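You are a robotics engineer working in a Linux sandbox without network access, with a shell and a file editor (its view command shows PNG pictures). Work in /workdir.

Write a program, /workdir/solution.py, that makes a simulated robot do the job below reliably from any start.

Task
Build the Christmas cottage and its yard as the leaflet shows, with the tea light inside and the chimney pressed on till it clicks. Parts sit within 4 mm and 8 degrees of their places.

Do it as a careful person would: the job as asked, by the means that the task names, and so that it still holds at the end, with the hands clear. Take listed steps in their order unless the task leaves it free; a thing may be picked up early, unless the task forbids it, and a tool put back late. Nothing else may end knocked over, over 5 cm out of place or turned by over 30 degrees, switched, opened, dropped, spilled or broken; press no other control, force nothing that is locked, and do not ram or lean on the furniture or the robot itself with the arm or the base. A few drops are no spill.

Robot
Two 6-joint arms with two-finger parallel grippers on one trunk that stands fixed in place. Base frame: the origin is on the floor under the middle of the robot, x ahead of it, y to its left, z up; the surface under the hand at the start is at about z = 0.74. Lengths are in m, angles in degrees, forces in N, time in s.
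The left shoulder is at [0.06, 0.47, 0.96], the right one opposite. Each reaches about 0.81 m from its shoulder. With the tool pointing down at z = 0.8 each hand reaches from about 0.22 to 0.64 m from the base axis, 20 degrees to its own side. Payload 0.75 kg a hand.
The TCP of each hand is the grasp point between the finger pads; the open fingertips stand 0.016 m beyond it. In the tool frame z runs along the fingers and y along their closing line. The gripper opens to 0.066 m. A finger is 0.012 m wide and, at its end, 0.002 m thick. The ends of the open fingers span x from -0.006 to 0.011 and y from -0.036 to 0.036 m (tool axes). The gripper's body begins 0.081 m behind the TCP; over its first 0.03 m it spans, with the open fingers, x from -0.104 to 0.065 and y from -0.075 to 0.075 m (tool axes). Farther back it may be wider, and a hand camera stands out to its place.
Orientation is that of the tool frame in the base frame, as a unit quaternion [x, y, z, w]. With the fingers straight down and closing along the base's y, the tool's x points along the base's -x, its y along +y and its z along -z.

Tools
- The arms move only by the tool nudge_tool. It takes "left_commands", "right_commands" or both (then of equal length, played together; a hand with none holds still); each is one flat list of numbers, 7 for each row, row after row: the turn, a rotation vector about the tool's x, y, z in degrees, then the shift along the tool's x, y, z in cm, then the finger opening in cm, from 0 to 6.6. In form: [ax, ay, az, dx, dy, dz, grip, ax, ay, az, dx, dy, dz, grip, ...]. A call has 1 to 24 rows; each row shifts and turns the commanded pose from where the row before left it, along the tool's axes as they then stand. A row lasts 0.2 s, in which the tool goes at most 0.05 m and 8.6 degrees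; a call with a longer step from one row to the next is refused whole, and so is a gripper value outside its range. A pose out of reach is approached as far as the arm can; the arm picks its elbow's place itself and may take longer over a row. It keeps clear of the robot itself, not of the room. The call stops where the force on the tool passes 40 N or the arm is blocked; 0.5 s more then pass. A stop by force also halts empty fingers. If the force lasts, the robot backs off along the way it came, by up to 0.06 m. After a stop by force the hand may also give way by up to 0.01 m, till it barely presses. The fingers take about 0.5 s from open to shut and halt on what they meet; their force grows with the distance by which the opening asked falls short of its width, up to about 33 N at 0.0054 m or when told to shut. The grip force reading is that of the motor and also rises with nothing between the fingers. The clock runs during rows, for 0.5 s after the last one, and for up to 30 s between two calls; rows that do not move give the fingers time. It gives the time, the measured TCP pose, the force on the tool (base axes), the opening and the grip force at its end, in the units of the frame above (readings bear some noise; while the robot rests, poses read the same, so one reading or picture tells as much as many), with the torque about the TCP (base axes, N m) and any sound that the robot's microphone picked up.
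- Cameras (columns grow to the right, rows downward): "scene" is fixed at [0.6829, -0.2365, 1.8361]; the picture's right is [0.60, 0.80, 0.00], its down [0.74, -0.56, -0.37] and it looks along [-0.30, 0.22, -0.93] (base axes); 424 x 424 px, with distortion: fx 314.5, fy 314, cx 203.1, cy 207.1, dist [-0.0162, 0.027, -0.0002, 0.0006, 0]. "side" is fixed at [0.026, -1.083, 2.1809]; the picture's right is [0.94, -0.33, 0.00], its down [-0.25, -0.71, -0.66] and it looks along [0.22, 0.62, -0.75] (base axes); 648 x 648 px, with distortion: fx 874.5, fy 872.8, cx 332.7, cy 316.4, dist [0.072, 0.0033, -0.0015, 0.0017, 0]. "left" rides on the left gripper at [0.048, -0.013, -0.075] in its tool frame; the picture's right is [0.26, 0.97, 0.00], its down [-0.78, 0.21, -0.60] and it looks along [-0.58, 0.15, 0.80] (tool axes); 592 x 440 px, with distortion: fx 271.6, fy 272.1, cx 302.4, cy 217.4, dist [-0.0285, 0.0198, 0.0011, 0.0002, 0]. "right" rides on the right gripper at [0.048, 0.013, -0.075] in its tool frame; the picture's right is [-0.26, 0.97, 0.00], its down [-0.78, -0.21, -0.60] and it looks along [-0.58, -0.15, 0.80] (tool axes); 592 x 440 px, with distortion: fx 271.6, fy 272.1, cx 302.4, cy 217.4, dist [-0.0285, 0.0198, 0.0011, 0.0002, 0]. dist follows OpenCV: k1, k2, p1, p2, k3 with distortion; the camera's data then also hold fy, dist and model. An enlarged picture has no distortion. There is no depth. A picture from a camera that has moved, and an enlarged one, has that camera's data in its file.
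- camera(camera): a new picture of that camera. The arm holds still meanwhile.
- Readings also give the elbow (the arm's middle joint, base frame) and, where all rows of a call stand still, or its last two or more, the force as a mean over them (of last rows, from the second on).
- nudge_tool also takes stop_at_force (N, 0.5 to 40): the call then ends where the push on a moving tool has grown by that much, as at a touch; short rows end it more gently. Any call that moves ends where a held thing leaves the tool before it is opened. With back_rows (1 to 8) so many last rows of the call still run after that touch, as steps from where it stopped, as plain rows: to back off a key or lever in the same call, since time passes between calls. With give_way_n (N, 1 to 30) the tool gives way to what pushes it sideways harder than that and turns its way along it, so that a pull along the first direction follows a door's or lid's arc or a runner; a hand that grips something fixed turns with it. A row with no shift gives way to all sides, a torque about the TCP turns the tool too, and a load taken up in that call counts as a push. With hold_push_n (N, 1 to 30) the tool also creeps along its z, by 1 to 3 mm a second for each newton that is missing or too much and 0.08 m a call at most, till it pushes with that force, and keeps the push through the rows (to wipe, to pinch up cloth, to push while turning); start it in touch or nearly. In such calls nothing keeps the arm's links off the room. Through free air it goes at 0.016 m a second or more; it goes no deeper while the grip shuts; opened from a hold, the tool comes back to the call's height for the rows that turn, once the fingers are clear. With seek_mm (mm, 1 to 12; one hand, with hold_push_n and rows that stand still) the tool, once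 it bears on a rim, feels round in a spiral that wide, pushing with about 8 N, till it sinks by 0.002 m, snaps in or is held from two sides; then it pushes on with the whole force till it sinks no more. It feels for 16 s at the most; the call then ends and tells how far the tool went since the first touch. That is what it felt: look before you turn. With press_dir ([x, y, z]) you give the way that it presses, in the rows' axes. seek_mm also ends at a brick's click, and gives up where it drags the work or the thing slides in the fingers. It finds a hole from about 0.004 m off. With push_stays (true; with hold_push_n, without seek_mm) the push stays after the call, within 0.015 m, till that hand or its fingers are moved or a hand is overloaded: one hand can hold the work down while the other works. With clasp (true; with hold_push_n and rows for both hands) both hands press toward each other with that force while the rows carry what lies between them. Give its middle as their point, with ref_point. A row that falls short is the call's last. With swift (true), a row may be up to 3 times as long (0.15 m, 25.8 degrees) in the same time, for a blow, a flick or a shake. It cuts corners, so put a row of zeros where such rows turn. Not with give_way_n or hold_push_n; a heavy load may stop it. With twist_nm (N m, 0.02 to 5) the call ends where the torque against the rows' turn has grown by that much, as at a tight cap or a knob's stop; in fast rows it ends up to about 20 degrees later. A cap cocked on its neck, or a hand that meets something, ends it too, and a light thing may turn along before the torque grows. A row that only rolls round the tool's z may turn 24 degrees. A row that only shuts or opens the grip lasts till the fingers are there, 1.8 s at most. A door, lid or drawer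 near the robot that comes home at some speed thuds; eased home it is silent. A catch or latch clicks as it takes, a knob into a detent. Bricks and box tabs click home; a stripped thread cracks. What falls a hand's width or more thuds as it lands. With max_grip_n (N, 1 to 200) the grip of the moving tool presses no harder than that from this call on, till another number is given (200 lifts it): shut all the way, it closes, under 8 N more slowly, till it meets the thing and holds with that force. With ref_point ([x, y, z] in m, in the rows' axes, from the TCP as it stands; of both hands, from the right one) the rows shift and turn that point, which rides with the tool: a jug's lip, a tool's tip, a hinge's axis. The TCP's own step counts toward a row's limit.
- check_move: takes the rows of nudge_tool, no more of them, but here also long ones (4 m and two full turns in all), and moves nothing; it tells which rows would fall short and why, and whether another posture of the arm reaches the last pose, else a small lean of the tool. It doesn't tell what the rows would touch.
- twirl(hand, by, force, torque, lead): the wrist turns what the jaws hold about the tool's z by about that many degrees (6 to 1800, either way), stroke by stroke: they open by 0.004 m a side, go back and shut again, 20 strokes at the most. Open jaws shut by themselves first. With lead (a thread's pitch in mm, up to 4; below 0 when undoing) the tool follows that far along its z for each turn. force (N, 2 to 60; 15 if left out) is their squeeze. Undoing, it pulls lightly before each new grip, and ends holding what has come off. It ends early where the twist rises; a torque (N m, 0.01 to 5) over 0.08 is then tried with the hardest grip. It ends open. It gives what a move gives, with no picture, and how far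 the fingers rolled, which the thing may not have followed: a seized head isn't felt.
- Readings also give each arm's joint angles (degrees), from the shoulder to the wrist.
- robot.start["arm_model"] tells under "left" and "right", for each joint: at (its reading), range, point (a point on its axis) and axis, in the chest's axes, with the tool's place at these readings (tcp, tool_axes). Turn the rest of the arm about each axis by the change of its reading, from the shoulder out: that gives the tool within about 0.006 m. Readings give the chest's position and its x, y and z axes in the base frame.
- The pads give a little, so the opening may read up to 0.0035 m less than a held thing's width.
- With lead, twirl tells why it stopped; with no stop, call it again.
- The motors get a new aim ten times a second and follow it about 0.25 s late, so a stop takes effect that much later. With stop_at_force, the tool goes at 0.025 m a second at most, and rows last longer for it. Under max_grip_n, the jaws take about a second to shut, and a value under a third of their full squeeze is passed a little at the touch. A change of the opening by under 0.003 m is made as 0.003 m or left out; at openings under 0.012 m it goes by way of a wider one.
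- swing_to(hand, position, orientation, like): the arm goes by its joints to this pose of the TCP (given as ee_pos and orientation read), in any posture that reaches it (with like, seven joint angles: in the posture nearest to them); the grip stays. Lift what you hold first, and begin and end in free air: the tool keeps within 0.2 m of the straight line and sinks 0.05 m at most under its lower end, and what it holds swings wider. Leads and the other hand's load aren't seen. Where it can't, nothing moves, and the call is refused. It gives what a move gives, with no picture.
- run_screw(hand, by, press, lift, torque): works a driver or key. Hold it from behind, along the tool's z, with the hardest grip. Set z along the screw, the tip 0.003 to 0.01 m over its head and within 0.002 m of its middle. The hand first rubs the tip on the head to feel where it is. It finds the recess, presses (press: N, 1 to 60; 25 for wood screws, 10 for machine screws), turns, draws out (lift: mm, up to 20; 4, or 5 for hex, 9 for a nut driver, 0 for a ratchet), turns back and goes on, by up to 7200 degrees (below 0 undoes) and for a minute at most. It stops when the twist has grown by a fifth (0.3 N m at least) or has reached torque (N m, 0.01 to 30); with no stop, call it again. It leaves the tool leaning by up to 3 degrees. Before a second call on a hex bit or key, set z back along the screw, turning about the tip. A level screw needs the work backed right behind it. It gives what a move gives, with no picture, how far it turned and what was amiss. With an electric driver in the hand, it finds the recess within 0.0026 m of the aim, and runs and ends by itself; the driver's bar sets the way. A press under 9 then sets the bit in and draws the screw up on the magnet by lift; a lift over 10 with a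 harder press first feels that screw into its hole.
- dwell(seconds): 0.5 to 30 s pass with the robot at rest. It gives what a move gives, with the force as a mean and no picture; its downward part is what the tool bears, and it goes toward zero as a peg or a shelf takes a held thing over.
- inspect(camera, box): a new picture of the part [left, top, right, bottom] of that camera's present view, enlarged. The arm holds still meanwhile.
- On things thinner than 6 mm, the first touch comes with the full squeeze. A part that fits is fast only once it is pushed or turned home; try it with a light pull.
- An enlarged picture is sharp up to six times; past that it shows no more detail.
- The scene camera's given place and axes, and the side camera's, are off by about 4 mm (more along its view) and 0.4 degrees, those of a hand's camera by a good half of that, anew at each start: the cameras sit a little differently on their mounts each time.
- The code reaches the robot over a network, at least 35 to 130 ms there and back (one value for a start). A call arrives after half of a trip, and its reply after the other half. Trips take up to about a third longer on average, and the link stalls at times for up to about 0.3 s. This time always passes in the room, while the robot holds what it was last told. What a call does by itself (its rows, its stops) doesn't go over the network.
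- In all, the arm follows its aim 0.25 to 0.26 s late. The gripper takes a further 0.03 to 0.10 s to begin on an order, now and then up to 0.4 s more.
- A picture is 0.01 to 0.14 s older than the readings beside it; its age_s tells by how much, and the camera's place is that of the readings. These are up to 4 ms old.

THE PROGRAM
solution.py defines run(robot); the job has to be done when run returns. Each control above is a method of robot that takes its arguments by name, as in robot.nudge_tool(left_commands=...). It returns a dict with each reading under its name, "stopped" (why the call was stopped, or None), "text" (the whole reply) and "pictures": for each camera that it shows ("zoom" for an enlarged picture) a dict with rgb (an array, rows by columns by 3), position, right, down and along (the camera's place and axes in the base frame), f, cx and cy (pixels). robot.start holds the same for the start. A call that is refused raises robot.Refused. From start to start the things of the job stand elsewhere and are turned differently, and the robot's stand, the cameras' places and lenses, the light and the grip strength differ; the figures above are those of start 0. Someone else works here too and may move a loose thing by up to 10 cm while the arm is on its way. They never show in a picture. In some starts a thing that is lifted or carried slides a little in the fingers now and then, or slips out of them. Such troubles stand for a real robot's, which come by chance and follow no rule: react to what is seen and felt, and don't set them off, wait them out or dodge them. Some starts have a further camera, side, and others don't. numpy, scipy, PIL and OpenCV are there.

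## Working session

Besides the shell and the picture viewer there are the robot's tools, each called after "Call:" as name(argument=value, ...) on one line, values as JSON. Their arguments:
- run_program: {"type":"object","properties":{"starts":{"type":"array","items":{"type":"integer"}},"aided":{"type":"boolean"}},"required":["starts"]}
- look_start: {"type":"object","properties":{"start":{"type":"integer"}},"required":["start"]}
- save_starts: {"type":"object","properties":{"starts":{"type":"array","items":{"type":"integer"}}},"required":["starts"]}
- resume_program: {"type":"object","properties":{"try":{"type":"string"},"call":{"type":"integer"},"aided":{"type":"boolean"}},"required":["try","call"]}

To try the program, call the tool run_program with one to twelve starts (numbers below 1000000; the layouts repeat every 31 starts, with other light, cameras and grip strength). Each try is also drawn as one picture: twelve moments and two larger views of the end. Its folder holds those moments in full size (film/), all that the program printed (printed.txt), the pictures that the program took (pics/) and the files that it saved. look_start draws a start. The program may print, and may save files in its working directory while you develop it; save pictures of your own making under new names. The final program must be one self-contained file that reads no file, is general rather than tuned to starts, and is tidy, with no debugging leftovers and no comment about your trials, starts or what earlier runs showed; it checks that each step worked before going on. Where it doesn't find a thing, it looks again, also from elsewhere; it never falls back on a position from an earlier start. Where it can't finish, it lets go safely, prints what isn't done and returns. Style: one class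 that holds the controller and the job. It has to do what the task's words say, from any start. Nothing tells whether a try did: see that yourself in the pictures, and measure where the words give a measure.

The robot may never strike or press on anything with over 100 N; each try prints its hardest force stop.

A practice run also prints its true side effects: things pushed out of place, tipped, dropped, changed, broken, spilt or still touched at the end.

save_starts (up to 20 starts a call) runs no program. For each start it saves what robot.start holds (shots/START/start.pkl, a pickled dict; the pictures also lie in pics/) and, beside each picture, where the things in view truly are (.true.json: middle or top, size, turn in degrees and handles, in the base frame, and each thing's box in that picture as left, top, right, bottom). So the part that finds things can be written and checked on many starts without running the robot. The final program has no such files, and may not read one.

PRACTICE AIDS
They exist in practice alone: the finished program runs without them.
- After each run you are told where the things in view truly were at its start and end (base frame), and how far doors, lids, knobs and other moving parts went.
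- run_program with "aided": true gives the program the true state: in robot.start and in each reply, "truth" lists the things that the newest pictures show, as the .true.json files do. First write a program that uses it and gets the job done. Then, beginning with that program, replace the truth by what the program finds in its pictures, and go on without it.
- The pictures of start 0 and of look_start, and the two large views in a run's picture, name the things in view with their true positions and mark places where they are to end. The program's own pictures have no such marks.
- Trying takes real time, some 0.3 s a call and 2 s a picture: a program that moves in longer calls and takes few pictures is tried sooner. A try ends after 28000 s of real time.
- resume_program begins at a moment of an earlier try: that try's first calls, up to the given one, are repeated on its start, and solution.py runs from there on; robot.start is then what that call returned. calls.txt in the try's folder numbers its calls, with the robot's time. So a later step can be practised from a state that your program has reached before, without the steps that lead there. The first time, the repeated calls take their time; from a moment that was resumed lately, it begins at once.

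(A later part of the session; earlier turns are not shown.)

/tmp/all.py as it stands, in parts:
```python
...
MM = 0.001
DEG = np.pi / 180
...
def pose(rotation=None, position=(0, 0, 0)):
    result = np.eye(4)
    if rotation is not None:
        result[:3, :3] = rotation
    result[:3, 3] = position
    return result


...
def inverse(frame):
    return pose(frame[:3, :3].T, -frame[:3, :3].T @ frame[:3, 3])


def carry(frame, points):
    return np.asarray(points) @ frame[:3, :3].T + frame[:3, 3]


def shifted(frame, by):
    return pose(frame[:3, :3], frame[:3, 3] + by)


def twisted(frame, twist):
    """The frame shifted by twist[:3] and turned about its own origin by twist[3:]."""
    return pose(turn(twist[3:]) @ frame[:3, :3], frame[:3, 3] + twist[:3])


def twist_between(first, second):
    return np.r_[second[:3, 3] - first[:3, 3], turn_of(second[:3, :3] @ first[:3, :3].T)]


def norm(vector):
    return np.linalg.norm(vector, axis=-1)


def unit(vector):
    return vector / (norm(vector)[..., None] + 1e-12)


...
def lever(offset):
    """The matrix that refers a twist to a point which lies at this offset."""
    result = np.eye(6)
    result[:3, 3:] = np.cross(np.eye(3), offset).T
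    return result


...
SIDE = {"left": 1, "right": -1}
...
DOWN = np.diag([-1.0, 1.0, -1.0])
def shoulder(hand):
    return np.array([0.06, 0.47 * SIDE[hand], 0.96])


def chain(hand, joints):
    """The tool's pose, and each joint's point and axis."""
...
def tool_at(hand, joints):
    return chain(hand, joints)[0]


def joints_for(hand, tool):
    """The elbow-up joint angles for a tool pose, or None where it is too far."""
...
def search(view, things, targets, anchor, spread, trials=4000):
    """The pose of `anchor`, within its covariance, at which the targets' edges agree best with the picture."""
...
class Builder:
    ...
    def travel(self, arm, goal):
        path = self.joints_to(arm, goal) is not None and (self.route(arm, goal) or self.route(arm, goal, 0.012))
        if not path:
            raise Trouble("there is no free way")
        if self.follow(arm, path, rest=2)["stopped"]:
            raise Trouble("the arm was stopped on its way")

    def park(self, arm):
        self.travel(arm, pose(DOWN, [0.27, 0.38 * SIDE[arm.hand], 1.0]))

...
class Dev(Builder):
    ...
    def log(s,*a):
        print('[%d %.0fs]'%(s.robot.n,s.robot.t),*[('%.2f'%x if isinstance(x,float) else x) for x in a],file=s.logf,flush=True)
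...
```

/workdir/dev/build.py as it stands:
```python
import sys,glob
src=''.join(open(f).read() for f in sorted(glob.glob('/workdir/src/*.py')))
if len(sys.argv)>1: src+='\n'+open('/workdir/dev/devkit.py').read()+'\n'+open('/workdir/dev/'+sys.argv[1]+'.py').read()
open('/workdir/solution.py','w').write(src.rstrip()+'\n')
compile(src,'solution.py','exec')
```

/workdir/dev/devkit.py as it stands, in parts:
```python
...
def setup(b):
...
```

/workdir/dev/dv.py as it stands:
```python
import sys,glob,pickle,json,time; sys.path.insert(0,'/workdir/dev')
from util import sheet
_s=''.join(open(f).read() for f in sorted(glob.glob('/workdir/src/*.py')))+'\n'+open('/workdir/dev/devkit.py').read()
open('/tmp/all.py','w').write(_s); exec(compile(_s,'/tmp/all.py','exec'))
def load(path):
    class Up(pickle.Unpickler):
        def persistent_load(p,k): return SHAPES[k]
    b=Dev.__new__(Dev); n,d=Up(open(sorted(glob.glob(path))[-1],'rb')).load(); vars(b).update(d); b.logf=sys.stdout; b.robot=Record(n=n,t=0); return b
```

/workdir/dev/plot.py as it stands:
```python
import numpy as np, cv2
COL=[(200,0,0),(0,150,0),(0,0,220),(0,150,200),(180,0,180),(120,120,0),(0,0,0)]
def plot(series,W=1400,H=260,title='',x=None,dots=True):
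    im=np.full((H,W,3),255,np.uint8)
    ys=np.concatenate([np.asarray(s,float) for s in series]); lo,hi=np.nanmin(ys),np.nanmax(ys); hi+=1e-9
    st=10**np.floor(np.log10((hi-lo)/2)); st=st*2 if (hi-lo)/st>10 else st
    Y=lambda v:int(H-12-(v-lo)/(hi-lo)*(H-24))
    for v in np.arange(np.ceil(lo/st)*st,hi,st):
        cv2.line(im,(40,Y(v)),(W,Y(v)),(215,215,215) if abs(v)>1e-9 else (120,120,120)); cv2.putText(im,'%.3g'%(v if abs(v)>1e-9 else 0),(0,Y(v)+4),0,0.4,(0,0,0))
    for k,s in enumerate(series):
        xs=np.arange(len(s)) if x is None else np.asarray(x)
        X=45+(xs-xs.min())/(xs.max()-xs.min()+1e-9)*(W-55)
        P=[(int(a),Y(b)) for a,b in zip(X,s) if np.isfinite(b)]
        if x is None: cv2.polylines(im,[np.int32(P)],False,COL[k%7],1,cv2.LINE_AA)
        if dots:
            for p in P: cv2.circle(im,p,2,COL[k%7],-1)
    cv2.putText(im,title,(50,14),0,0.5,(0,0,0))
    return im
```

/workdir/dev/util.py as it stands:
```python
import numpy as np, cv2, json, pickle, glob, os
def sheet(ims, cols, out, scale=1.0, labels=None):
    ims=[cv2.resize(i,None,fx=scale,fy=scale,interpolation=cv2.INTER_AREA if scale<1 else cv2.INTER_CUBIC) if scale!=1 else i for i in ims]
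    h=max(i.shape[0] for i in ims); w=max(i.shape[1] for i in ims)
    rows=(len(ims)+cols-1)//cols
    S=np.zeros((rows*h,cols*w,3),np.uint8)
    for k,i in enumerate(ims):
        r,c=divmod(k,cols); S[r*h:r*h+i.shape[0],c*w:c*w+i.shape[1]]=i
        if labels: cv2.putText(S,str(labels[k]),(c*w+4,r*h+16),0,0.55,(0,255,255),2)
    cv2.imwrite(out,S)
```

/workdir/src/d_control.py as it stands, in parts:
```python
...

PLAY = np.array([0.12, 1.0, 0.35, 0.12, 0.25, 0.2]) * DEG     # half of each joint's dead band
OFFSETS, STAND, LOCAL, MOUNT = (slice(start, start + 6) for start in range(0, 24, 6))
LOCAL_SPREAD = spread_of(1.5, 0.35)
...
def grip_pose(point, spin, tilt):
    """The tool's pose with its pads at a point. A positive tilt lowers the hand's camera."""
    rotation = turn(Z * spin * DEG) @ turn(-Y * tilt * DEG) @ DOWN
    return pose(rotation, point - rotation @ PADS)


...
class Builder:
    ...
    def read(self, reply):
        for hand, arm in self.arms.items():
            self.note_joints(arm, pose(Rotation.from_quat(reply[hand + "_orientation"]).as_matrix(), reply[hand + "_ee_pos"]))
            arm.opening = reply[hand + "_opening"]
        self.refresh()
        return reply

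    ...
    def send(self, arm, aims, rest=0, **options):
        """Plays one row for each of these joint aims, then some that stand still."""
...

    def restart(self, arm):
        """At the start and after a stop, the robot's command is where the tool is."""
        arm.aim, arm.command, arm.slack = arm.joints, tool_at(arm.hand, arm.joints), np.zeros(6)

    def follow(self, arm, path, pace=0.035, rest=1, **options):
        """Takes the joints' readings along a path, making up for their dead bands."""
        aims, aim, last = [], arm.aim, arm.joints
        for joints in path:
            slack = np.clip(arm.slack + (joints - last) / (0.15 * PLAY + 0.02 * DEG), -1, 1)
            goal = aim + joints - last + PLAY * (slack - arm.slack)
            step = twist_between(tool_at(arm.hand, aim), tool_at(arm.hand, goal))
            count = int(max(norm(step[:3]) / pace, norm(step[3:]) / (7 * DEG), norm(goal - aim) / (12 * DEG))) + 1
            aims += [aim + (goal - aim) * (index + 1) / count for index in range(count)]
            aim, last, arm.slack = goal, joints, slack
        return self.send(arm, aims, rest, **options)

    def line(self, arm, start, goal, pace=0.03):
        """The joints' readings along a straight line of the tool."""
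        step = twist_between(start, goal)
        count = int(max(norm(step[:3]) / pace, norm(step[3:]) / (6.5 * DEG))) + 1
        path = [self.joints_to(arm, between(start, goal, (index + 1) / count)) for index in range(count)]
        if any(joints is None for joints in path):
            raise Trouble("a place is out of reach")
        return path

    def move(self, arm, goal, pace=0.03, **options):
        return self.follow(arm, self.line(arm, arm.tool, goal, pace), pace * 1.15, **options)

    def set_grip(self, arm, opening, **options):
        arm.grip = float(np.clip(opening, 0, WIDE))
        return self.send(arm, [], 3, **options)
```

View /workdir/v/a.png

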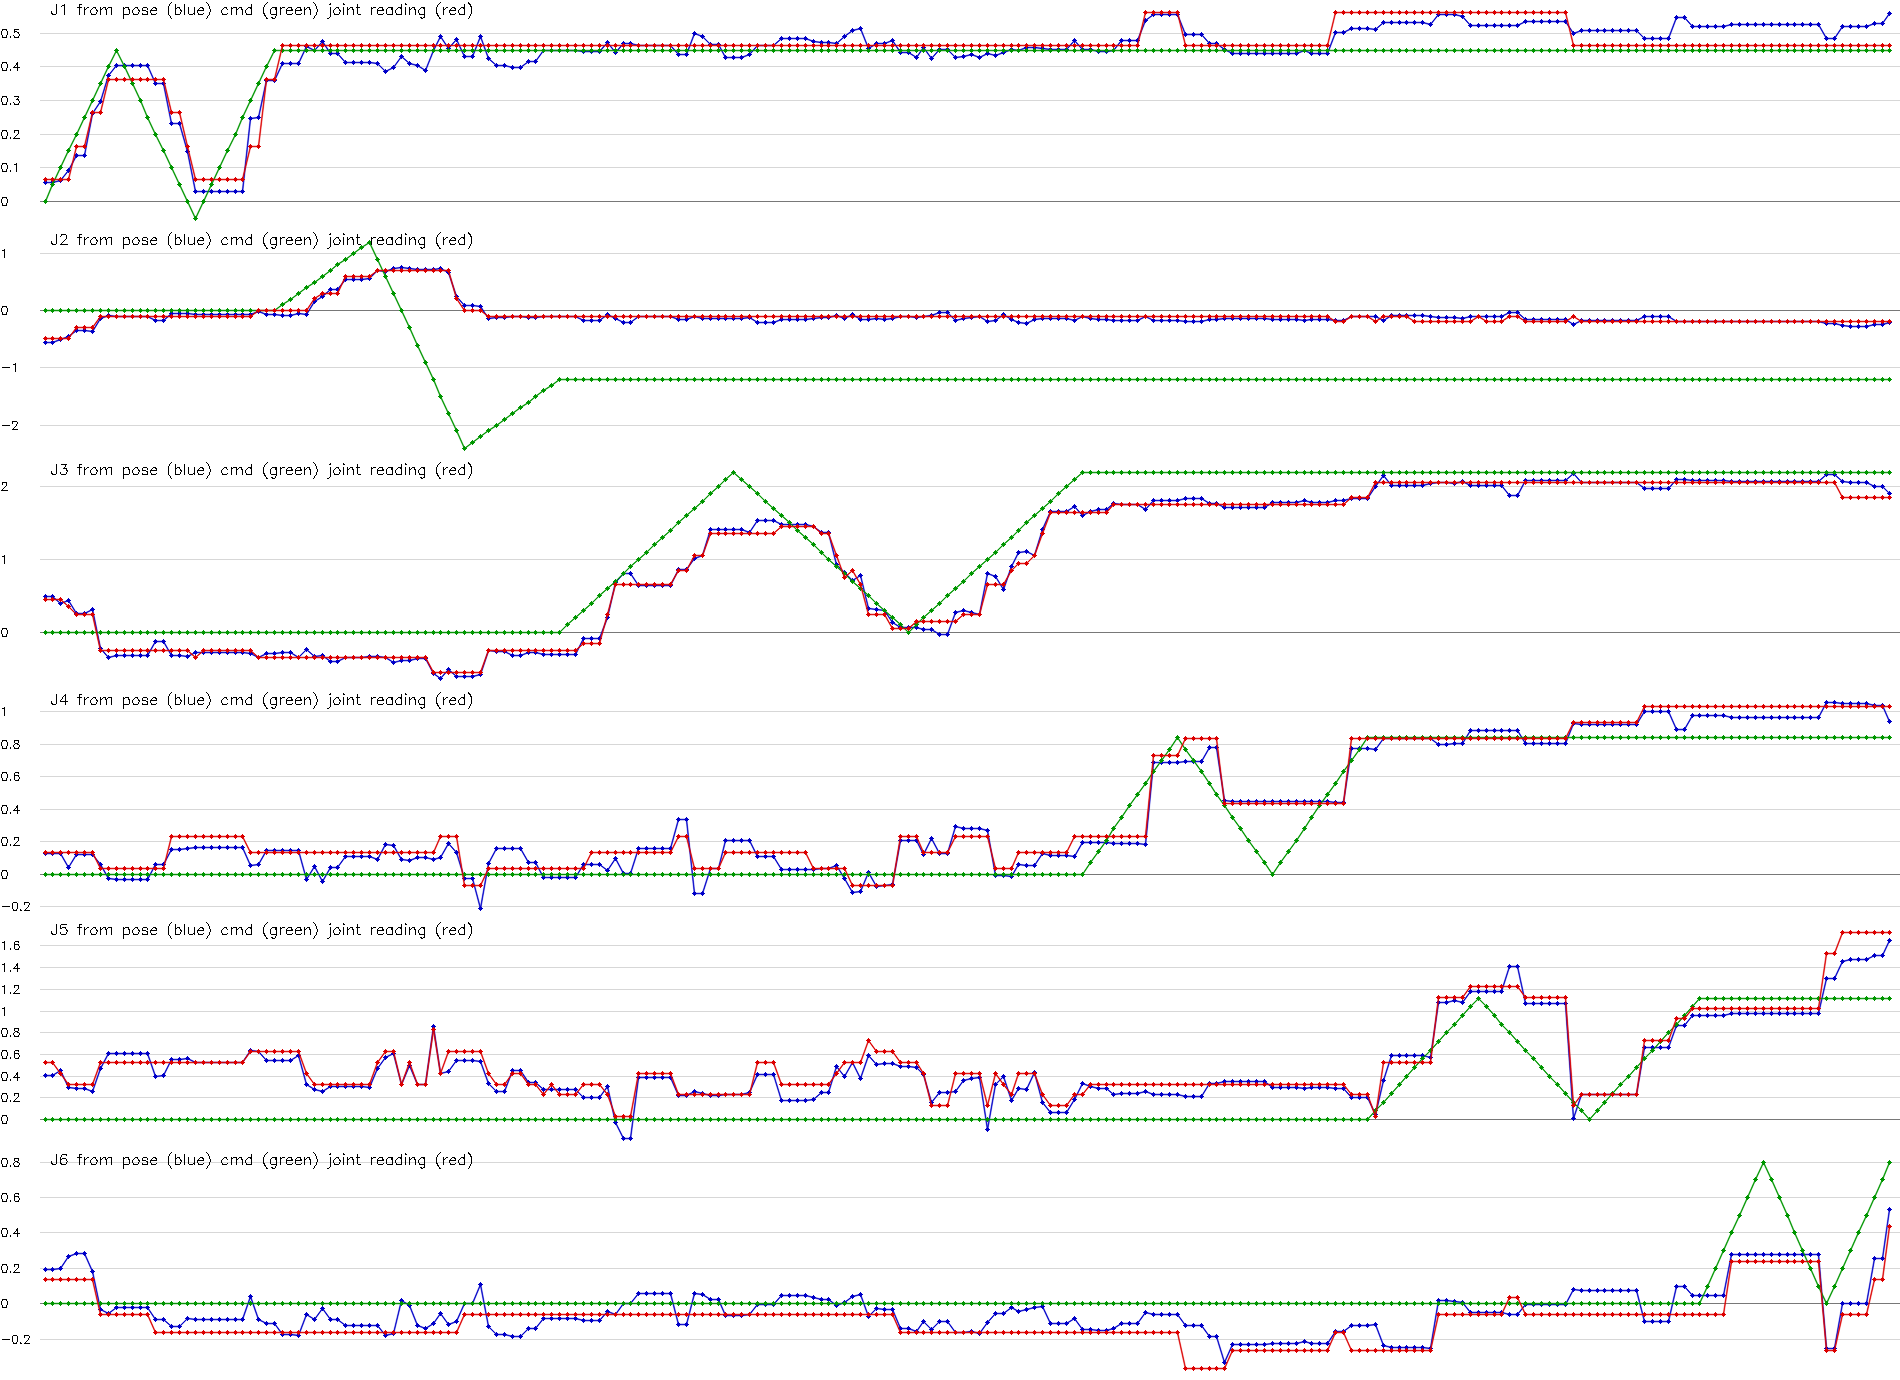

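```bash
cd /workdir
cat > dev/lag.py <<'E'
from dv import *
def torques(h,q):
    T,P,A=chain(h,q)
    m=[((P[1]+P[2])/2,0.8,2),((P[2]+P[4])/2,0.7,3),(T[:3,3]-0.11*T[:3,2],0.8,6)]
    return np.array([sum(w*np.cross(x-P[j],-Z*9.8)@A[j] for x,w,k in m if j<k) for j in range(6)])
for run in sys.argv[1:]:
  b=load('runs/%s*/cp_end*'%run)
  for j in range(6):
    R=[]
    for h,(a0,q0),aims,a1,q1,o,st in b.moves:
        if not aims or st or q1 is None: continue
        last=(aims[-1]-([a0]+aims)[-2])[j]; dq=(q1-q0)[j]
        if abs(dq)>0.6*DEG and last*dq>0 and abs(last)>0.15*DEG and abs((q1-a1)[1])<3*DEG and (q1-a1)[1]>-1.3*DEG:
            t=torques(h,q1)[j]; R.append([1,t,np.sign(dq),np.sign(dq)*abs(t),(q1-a1)[j]/DEG])
    R=np.array(R); x=np.linalg.lstsq(np.r_[R[:,:4],np.eye(4)*.1],np.r_[R[:,4],np.zeros(4)],rcond=None)[0]; r=R[:,4]-R[:,:4]@x
    print(run,'J',j+1,len(R),x,'res',r[R[:,2]>0].std().round(2),r[R[:,2]<0].std().round(2),'tau',R[:,1].min().round(1),R[:,1].max().round(1))
E
python dev/lag.py 009
```

```text
009 J 1 14 [-0.1   0.   -0.17  0.  ] res 0.25 0.35 tau 0.0 0.0
009 J 2 79 [-0.71  0.2  -0.7  -0.08] res 0.21 0.23 tau 1.9 8.7
009 J 3 70 [ 0.52 -0.19 -0.77  0.1 ] res 0.43 0.53 tau 2.0 3.5
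009 J 4 38 [ 0.26  0.24 -0.16 -0.05] res 0.49 0.41 tau -0.2 0.2
009 J 5 88 [ 0.23  0.6  -0.22 -0.73] res 0.32 0.28 tau -0.2 0.2
009 J 6 64 [-0.09  0.   -0.18 -0.  ] res 0.42 0.41 tau -0.0 0.0
```

```bash
cd /workdir && grep -n "see#" runs/009_start0/log.txt | grep -E "post 4|gable 1|door|tea" | cut -c1-70 | awk '{print $3,$5,$6,$7,$8}' | tr '\n' ';'; python - <<'E'
import cv2,numpy as np,re
L=[l for l in open('/workdir/runs/009_start0/log.txt') if 'see#' in l]
def pick(n,k): return '/workdir/runs/009_start0/see/%03d.jpg'%int(re.search(r'see#(\d+)',[l for l in L if n in l][k]).group(1))
ims=[cv2.imread(pick(*a)) for a in (('post 4',0),('post 4',3),('gable 1',0),('gable 1',3),('window wall',3),('window wall',5))]
import sys; sys.path.insert(0,'/workdir/dev')
from util import sheet
sheet(ims,2,'/workdir/v/a.png',scale=0.85)
E
```

```text
see#55 post 4 OK 0.66/178;see#58 post 4 OK 0.76/129;see#61 post 4 OK 0.96/118;see#64 post 4 OK 0.94/120;see#67 post 4 OK 0.93/117;see#70 post 4 OK 0.91/185;see#73 tea light OK 0.85/212;see#76 tea light OK 0.75/198;see#78 tea light OK 0.75/151;see#80 tea light OK 0.81/194;see#82 tea light OK 0.74/142;see#84 tea light OK 0.89/174;see#87 gable 1 OK 0.83/284;see#89 gable 1 OK 0.97/178;see#92 gable 1 OK 0.91/134;see#95 gable 1 OK 0.92/130;see#98 gable 1 NO 0.51/63;see#101 gable 1 OK 0.76/130;see#134 door wall OK 0.87/291;see#136 door wall OK 0.77/164;see#138 door wall OK 0.75/81;see#140 door wall OK 0.65/81;see#142 door wall NO 0.40/84;see#144 door wall NO 0.42/123;
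```

View /workdir/v/a.png

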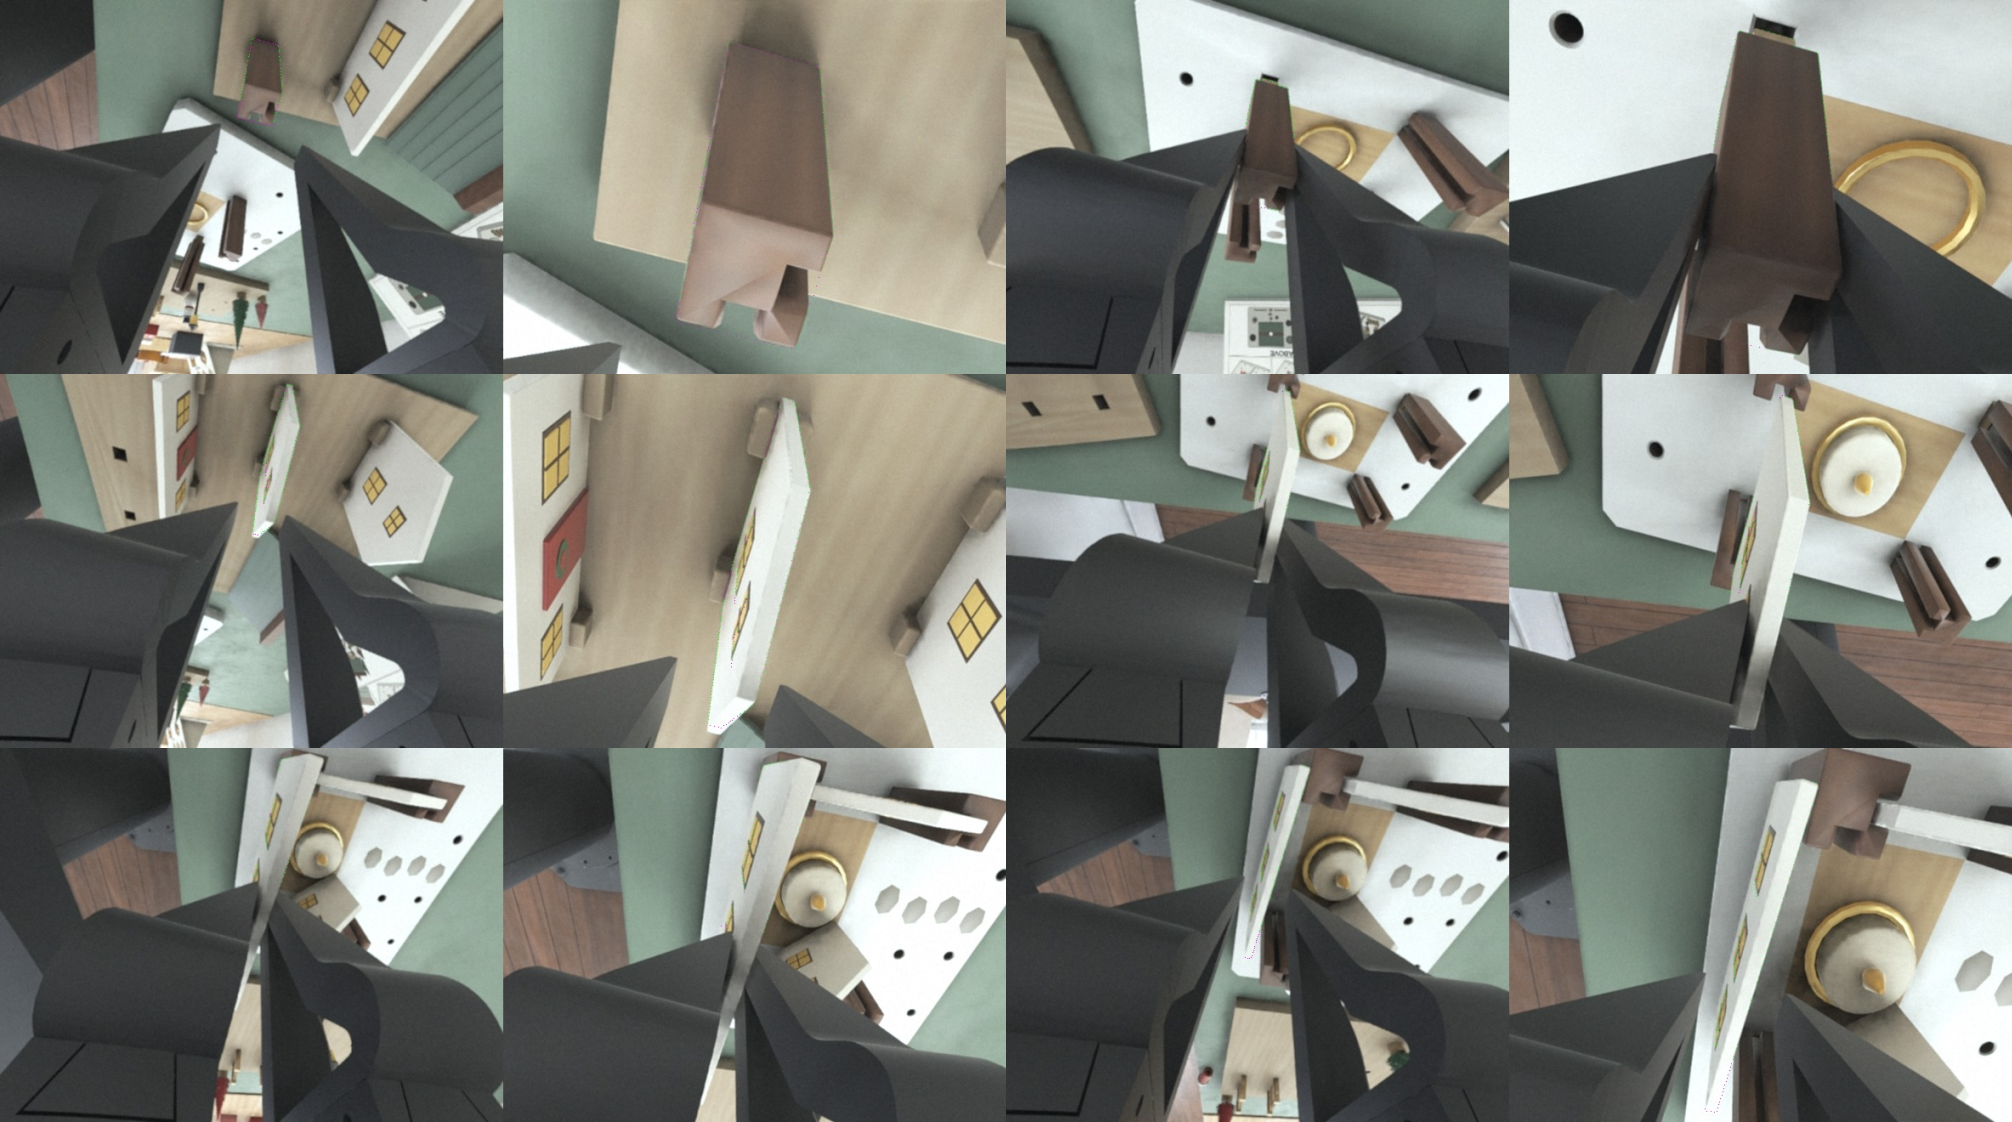

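```bash
cd /workdir && cat > dev/lag.py <<'E'
from dv import *
from scipy.optimize import least_squares
rows=[]
for ri,run in enumerate(sys.argv[1:]):
  b=load('runs/%s*/cp_end*'%run)
  for h,(a0,q0),aims,a1,q1,o,st in b.moves:
    if st: break
    if not aims or not -1.4*DEG<(q1-a1)[1]<3*DEG: continue
    last=aims[-1]-([a0]+aims)[-2]; dq=q1-q0
    way=np.where((abs(dq)>0.6*DEG)&(last*dq>0)&(abs(last)>0.15*DEG),np.sign(dq),0)
    T,P,A=chain(h,q1)
    rows.append((ri*2+(h=='right'),h,a1,q1,way,norm((P[4]-P[0])[:2]),np.cross(T[:3,0],-Z)@A.T,np.cross(T[:3,2],-Z)@A.T))
G=sorted({r[0] for r in rows})
def res(x,show=False):
    c=x[:36].reshape(6,6); out=[];W=[]
    for g,h,a,q,way,r,tx,tz in rows:
        D=x[36+6*G.index(g):][:6]; a=joints_for(h,twisted(tool_at(h,a),np.r_[D[:3]*MM+np.cross(D[3:]*DEG,tool_at(h,a)[:3,3]-[.3,0,1]),D[3:]*DEG])); 
        big=np.array([0,1,1,0,0,0])
        pred=c[:,0]+c[:,1]*(r-.5)*big+c[:,2]*tx*(1-big)+c[:,3]*tz*(1-big)-way*(c[:,4]+c[:,5]*(r-.5)*big)
        w=np.where((way==0)&(big==1),0,1); out.append(((q-a)/DEG-pred)*w); W.append(w)
    out=np.array(out)
    if show: print('sd',np.sqrt((out**2).sum(0)/np.sum(W,0)),len(out)); print('const reach tx tz half half*reach\n',c,'\nD',x[36:].reshape(-1,6))
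    return np.r_[out.ravel(),x[:36]*.02,x[36:]*np.tile([.05]*3+[.3]*3,len(G))]
x=least_squares(res,np.zeros(36+6*len(G)),loss='soft_l1',f_scale=0.3,max_nfev=8).x; res(x,True)
E
python dev/lag.py 009
```

```text
sd [0.16 0.22 0.39 0.2  0.32 0.26] 125
const reach tx tz half half*reach
 [[-0.16  0.    0.   -0.    0.23  0.  ]
 [ 1.5   2.58  0.   -0.    1.27  1.73]
 [ 0.37  1.38  0.   -0.    0.51  0.27]
 [-0.08 -0.   -0.09  0.04  0.08 -0.  ]
 [ 0.07  0.    0.06  0.04  0.26 -0.  ]
 [-0.11  0.    0.24  0.    0.16  0.  ]] 
D [[-0.64 -1.51  9.51 -0.76 -0.69  0.04]
 [ 0.49  0.87 11.06  1.18 -0.7  -0.19]]
```

```bash
cd /workdir && python - <<'E'
s=open('src/d_control.py').read()
s=s.replace('''PLAY = np.array([0.12, 1.0, 0.35, 0.12, 0.25, 0.2]) * DEG     # half of each joint's dead band
''','''SAG = np.array([[0, 0.7, 0, 0, 0.2, 0], [0, 2.6, 1, 0, 0, 0]]) * DEG                  # at half a metre's reach, and per metre
PLAY = np.array([[0.12, 1.27, 0.5, 0.08, 0.22, 0.15], [0, 1.7, 0.3, 0, 0, 0]]) * DEG  # half the dead band, likewise
BREAKAWAY = np.array([0.15, 0.1, 0.3, 0.3, 0.4, 0.3]) * DEG                           # the step that takes up all the play
SCATTER = np.array([0.05, 0.17, 0.3, 0.1, 0.18, 0.1]) * DEG                           # of the lag, from move to move
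''')
a=s.index('    def restart(self'); b=s.index('    def line(self')
s=s[:a]+'''    def restart(self, arm):
        """At the start and after a stop, the robot's command is about where the tool is."""
        arm.aim, arm.command = arm.joints, tool_at(arm.hand, arm.joints)
        arm.bias, arm.doubt = np.zeros(6), np.full(6, DEG ** 2)

    def follow(self, arm, path, pace=0.035, rest=1, free=True, **options):
        """Takes the joints' readings along a path, making up for their sag and play; in free air it learns the rest."""
        aims, aim, last, first = [], arm.aim, arm.joints, arm.joints
        for joints in path:
            reach = [1, norm((chain(arm.hand, joints)[1][4] - shoulder(arm.hand))[:2]) - 0.5]
            way = np.clip((joints - last) / BREAKAWAY, -1, 1)
            goal = joints - arm.bias - reach @ SAG + way * (reach @ PLAY)
            step = twist_between(tool_at(arm.hand, aim), tool_at(arm.hand, goal))
            count = int(max(norm(step[:3]) / pace, norm(step[3:]) / (7 * DEG), norm(goal - aim) / (12 * DEG))) + 1
            aims += [aim + (goal - aim) * (index + 1) / count for index in range(count)]
            aim, last = goal, joints
        reply = self.send(arm, aims, rest, **options)
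        if free and not reply["stopped"]:
            arm.doubt += (0.2 * SCATTER) ** 2 + 4 * SCATTER ** 2 * min(norm(last - first), 1)
            gain = arm.doubt / (arm.doubt + SCATTER ** 2 + ((1 - np.abs(way)) * (reach @ PLAY)) ** 2)
            arm.bias, arm.doubt = arm.bias + gain * (arm.joints - last), arm.doubt * (1 - gain)
        return reply

'''+s[b:]
s=s.replace('''    def set_grip(self''','''    def inch(self, arm, goal, point, **options):
        """A small step that takes a point of the tool to its goal without the elbow, which sticks and slips."""
        _, points, axes = chain(arm.hand, arm.joints + arm.error[OFFSETS])
        slopes = np.c_[np.cross(axes, carry(arm.tool, point) - points), axes].T * [1, 1, 0, 1, 1, 1]
        error = lever(arm.tool[:3, :3] @ point) @ twist_between(arm.tool, goal)
        weights = np.array([1, 1, 0.4, 0.02, 0.02, 0.05])
        step = np.linalg.lstsq(slopes * weights[:, None], error * weights, rcond=None)[0]
        return self.follow(arm, [arm.joints + step], **options)

    def set_grip(self''')
open('src/d_control.py','w').write(s)
s=open('dev/devkit.py').read()
open('dev/devkit.py','w').write(s)
E
cat > dev/exp8.py <<'E'
def body(b):
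    setup(b); L,R=b.arms['left'],b.arms['right']; out=[]
    for a in (L,R):
        P=pose(DOWN,[0.27,0.38*SIDE[a.hand],1.0])
        r=b.read(b.robot.swing_to(hand=a.hand,position=P[:3,3].tolist(),orientation=[0,1,0,0])); b.log(r['text'][:300].replace('\n',' '))
        b.restart(a); a.command=P; a.aim=joints_for(a.hand,P)
    for a,p,spin,tilt in ((L,[.42,.02,.83],-20,10),(L,[.35,.09,.83],60,20),(R,[.40,-.05,.82],100,10)):
        if a is R: b.park(L)
        G=grip_pose(np.array(p),spin,tilt); tip=carry(inverse(G),np.array(p)-0.07*Z)
        b.travel(a,shifted(G,0.06*Z))
        for k in range(8):
            for mode in 'AB':
                b.move(a,shifted(G,np.array([np.sin(k),np.cos(k),4])*0.012)); E=[]
                for h in (25,12,6,2,-3,-8):
                    g=shifted(G,h*MM*Z)
                    if mode=='B' and h<10: b.inch(a,g,tip)
                    else: b.move(a,g)
                    e=lever(a.tool[:3,:3]@tip)@twist_between(g,a.tool); rad=unit((G[:3,3]-shoulder(a.hand))*[1,1,0])
                    E.append([e[:3]@rad*1e3,e[:3]@np.cross(Z,rad)*1e3,e[2]*1e3,norm(e[3:])/DEG])
                out.append((spin,mode,np.array(E)))
    pickle.dump(out,open('o.pkl','wb'))
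E
python dev/build.py exp8
```

```text
(no output)
```

Call:
run_program(starts=[2], aided=true)

```text
start 2: the program ran to its end; ended at 383 s after 345 calls; force stops 0; side effects: none; picture: runs/012_start2/film.png
truly, at the start (base frame, m): snowy yard base middle [0.502, 0.036, 0.752], turned -98.0 degrees; grooved corner post middle [0.371, 0.456, 0.785], turned -92.0 degrees; grooved corner post middle [0.369, 0.39, 0.785], turned -92.0 degrees; grooved corner post middle [0.366, 0.324, 0.785], turned -92.0 degrees; grooved corner post middle [0.363, 0.258, 0.785], turned -92.0 degrees; door wall middle [0.43, 0.419, 0.793], turned -92.0 degrees; window wall middle [0.424, 0.289, 0.793], turned -92.0 degrees; gable wall middle [0.491, 0.436, 0.812], turned -92.0 degrees; gable wall middle [0.566, 0.433, 0.812], turned -92.0 degrees; battery tea light middle [0.387, -0.227, 0.776], turned -94.0 degrees; cottage roof middle [0.572, 0.292, 0.794], turned -13.0 degrees; picket fence middle [0.332, -0.347, 0.77], turned -93.0 degrees; picket fence middle [0.387, -0.351, 0.77], turned -93.0 degrees; green brush tree middle [0.541, -0.194, 0.804], turned -93.0 degrees; pink brush tree middle [0.383, -0.439, 0.78], turned -83.0 degrees; red brush tree middle [0.593, -0.293, 0.788], turned 102.0 degrees
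truly, at the end (base frame, m): snowy yard base middle [0.502, 0.036, 0.752], turned -98.0 degrees; grooved corner post middle [0.371, 0.456, 0.785], turned -92.0 degrees; grooved corner post middle [0.369, 0.39, 0.785], turned -92.0 degrees; grooved corner post middle [0.366, 0.324, 0.785], turned -92.0 degrees; grooved corner post middle [0.363, 0.258, 0.785], turned -92.0 degrees; door wall middle [0.43, 0.419, 0.793], turned -92.0 degrees; window wall middle [0.424, 0.289, 0.793], turned -92.0 degrees; gable wall middle [0.491, 0.436, 0.812], turned -92.0 degrees; gable wall middle [0.566, 0.433, 0.812], turned -92.0 degrees; battery tea light middle [0.387, -0.227, 0.776], turned -94.0 degrees; cottage roof middle [0.572, 0.292, 0.794], turned -13.0 degrees; picket fence middle [0.332, -0.347, 0.77], turned -93.0 degrees; picket fence middle [0.387, -0.351, 0.77], turned -93.0 degrees; green brush tree middle [0.541, -0.194, 0.804], turned -93.0 degrees; pink brush tree middle [0.383, -0.439, 0.78], turned -83.0 degrees; red brush tree middle [0.593, -0.293, 0.788], turned 102.0 degrees
```

```bash
cd /workdir && cut -c1-200 runs/012*/log.txt | tail -5; cat > /tmp/t.py <<'E'
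import sys; sys.path.insert(0,'/workdir/dev')
from dv import *
o=pickle.load(open(glob.glob('runs/012*/o.pkl')[0],'rb'))
for sp in (-20,60,100):
  for m in 'AB':
    E=np.array([x[2] for x in o if x[:2]==(sp,m)])
    print(sp,m,'rad',E[:,:,0].mean(0),E[:,:,0].std(0),'\n     tan',E[:,:,1].mean(0),E[:,:,1].std(0),'\n     z',E[:,:,2].mean(0),E[:,:,2].std(0),'ang',E[:,-1,3].mean().round(2))
E
python /tmp/t.py; python dev/lag.py 012
```

```text
[1 2s] time_s: 1.5 left_ee_pos: [0.2702, 0.3789, 0.9948] left_orientation: [0.001, 1.0, 0.004, -0.011] left_ft_force: [4.3, -2.3, 1.3] left_ft_torque: [0.12, 0.13, 0.0] left_opening: 0.066 left_grip_f
[2 4s] time_s: 3.5 left_ee_pos: [0.2698, 0.3794, 0.9945] left_orientation: [0.001, 1.0, 0.004, -0.012] left_ft_force: [3.7, -3.0, 1.2] left_ft_torque: [0.07, 0.15, 0.0] left_opening: 0.066 left_grip_f
-20 A rad [-0.65 -1.2  -0.67  0.13 -0.3   0.41] [1.1  0.36 0.86 1.28 1.15 1.32] 
     tan [ 0.13  0.31  0.01 -0.02 -0.    0.  ] [0.59 0.31 0.38 0.56 0.68 0.52] 
     z [-0.68 -0.67 -0.84 -0.22 -0.27  0.54] [1.37 0.47 0.97 1.28 1.25 1.29] ang 0.33
-20 B rad [-0.03 -0.62 -0.58  0.19  0.11 -0.05] [0.92 0.66 0.92 0.97 1.15 1.39] 
     tan [0.22 0.33 0.42 0.45 0.44 0.15] [1.1  0.55 0.52 0.46 0.51 0.39] 
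     z [-0.39 -0.37 -0.82  0.29  0.27 -0.16] [1.47 0.83 0.55 0.96 1.4  1.09] ang 0.62
60 A rad [-0.14 -0.79 -0.8   0.56 -0.01  0.04] [1.48 0.87 0.9  0.57 1.03 1.04] 
     tan [ 0.39  0.03  0.09 -0.35 -0.11 -0.25] [1.15 0.58 0.36 0.51 0.63 0.71] 
     z [-0.29 -0.54 -0.86 -0.05 -0.37  0.25] [1.34 0.66 0.71 0.5  0.97 0.64] ang 0.27
60 B rad [-0.55 -1.37 -0.76 -0.51 -0.25  0.08] [1.32 0.73 1.54 0.56 0.76 1.1 ] 
     tan [-0.16  0.06 -0.03 -0.08 -0.18 -0.32] [1.07 0.6  0.4  0.24 0.41 0.45] 
     z [-0.19 -1.03 -0.8  -0.46 -0.19  0.31] [1.03 0.61 0.81 0.74 0.47 0.61] ang 0.55
100 A rad [ 0.01  0.04 -0.43  0.29 -0.04  0.14] [0.32 0.48 0.96 0.58 0.69 0.65] 
     tan [-0.26  0.14  0.02 -0.27 -0.12  0.22] [0.95 0.49 0.43 0.24 0.55 0.65] 
     z [-0.15 -0.46 -0.32  0.41 -0.2   0.14] [0.7  0.5  1.04 0.56 0.78 0.43] ang 0.21
100 B rad [ 0.64 -0.84 -1.1  -1.05  0.25  0.36] [0.62 0.83 1.6  1.58 1.11 1.43] 
     tan [-0.19 -0.17 -0.14 -0.05 -0.15 -0.07] [1.01 0.58 0.32 0.24 0.31 0.4 ] 
     z [ 0.5  -1.36 -1.42 -0.68  0.15  0.47] [0.85 0.54 1.21 1.27 0.84 1.3 ] ang 0.55
sd [0.12 0.16 0.26 0.13 0.29 0.2 ] 329
const reach tx tz half half*reach
 [[-0.02 -0.    0.   -0.    0.19 -0.  ]
 [ 1.44  0.83 -0.   -0.    1.23  0.32]
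 [ 0.52  0.22  0.    0.    0.34  0.03]
 [-0.16 -0.    0.17  0.64  0.01 -0.  ]
 [ 0.05  0.   -0.21 -0.62  0.1   0.  ]
 [-0.16  0.   -0.16 -0.    0.1  -0.  ]] 
D [[ 0.08 -0.57 -0.01 -0.16  0.18  0.18]
 [ 0.47  0.64 -0.27  0.02  0.02 -0.23]]
```

```bash
cd /workdir && cat > /tmp/t.py <<'E'
import sys; sys.path.insert(0,'/workdir/dev')
from dv import *
from plot import plot
b=load('runs/012*/cp_end*')
M=b.moves[1:113]
lag=np.array([m[4]-m[3] for m in M])/DEG; dq=np.array([m[4]-m[1][1] for m in M])/DEG; da=np.array([m[3]-m[1][0] for m in M])/DEG
cv2.imwrite('v/a.png',np.vstack([plot([lag[:,j],np.clip(da[:,j],-1,1)*.2],H=220,title='J%d lag (blue), daim clipped (green)'%(j+1)) for j in range(5)]))
for lo,hi in ((1,113),(114,226),(228,340)):
  M=b.moves[lo:hi]; lag=(np.array([m[4]-m[3] for m in M])/DEG).reshape(8,2,7,6)[:,0]
  r=(lag-lag.mean(0))[:,1:]
  print('sd',r.std((0,1)),'auto',(r[:,1:]*r[:,:-1]).mean((0,1))/r.var((0,1)),'c23,c25,c35',np.corrcoef(r.reshape(-1,6).T)[[1,1,2],[2,4,4]])
E
python /tmp/t.py
```

```text
sd [0.12 0.51 0.38 0.12 0.27 0.2 ] auto [ 0.83 -0.04  0.28  0.33  0.27  0.51] c23,c25,c35 [-0.37  0.35 -0.74]
sd [0.13 0.38 0.29 0.11 0.22 0.15] auto [0.79 0.1  0.2  0.66 0.31 0.47] c23,c25,c35 [-0.28  0.13 -0.47]
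sd [0.1  0.54 0.33 0.13 0.23 0.16] auto [0.79 0.01 0.16 0.4  0.41 0.12] c23,c25,c35 [-0.53  0.33 -0.45]
```

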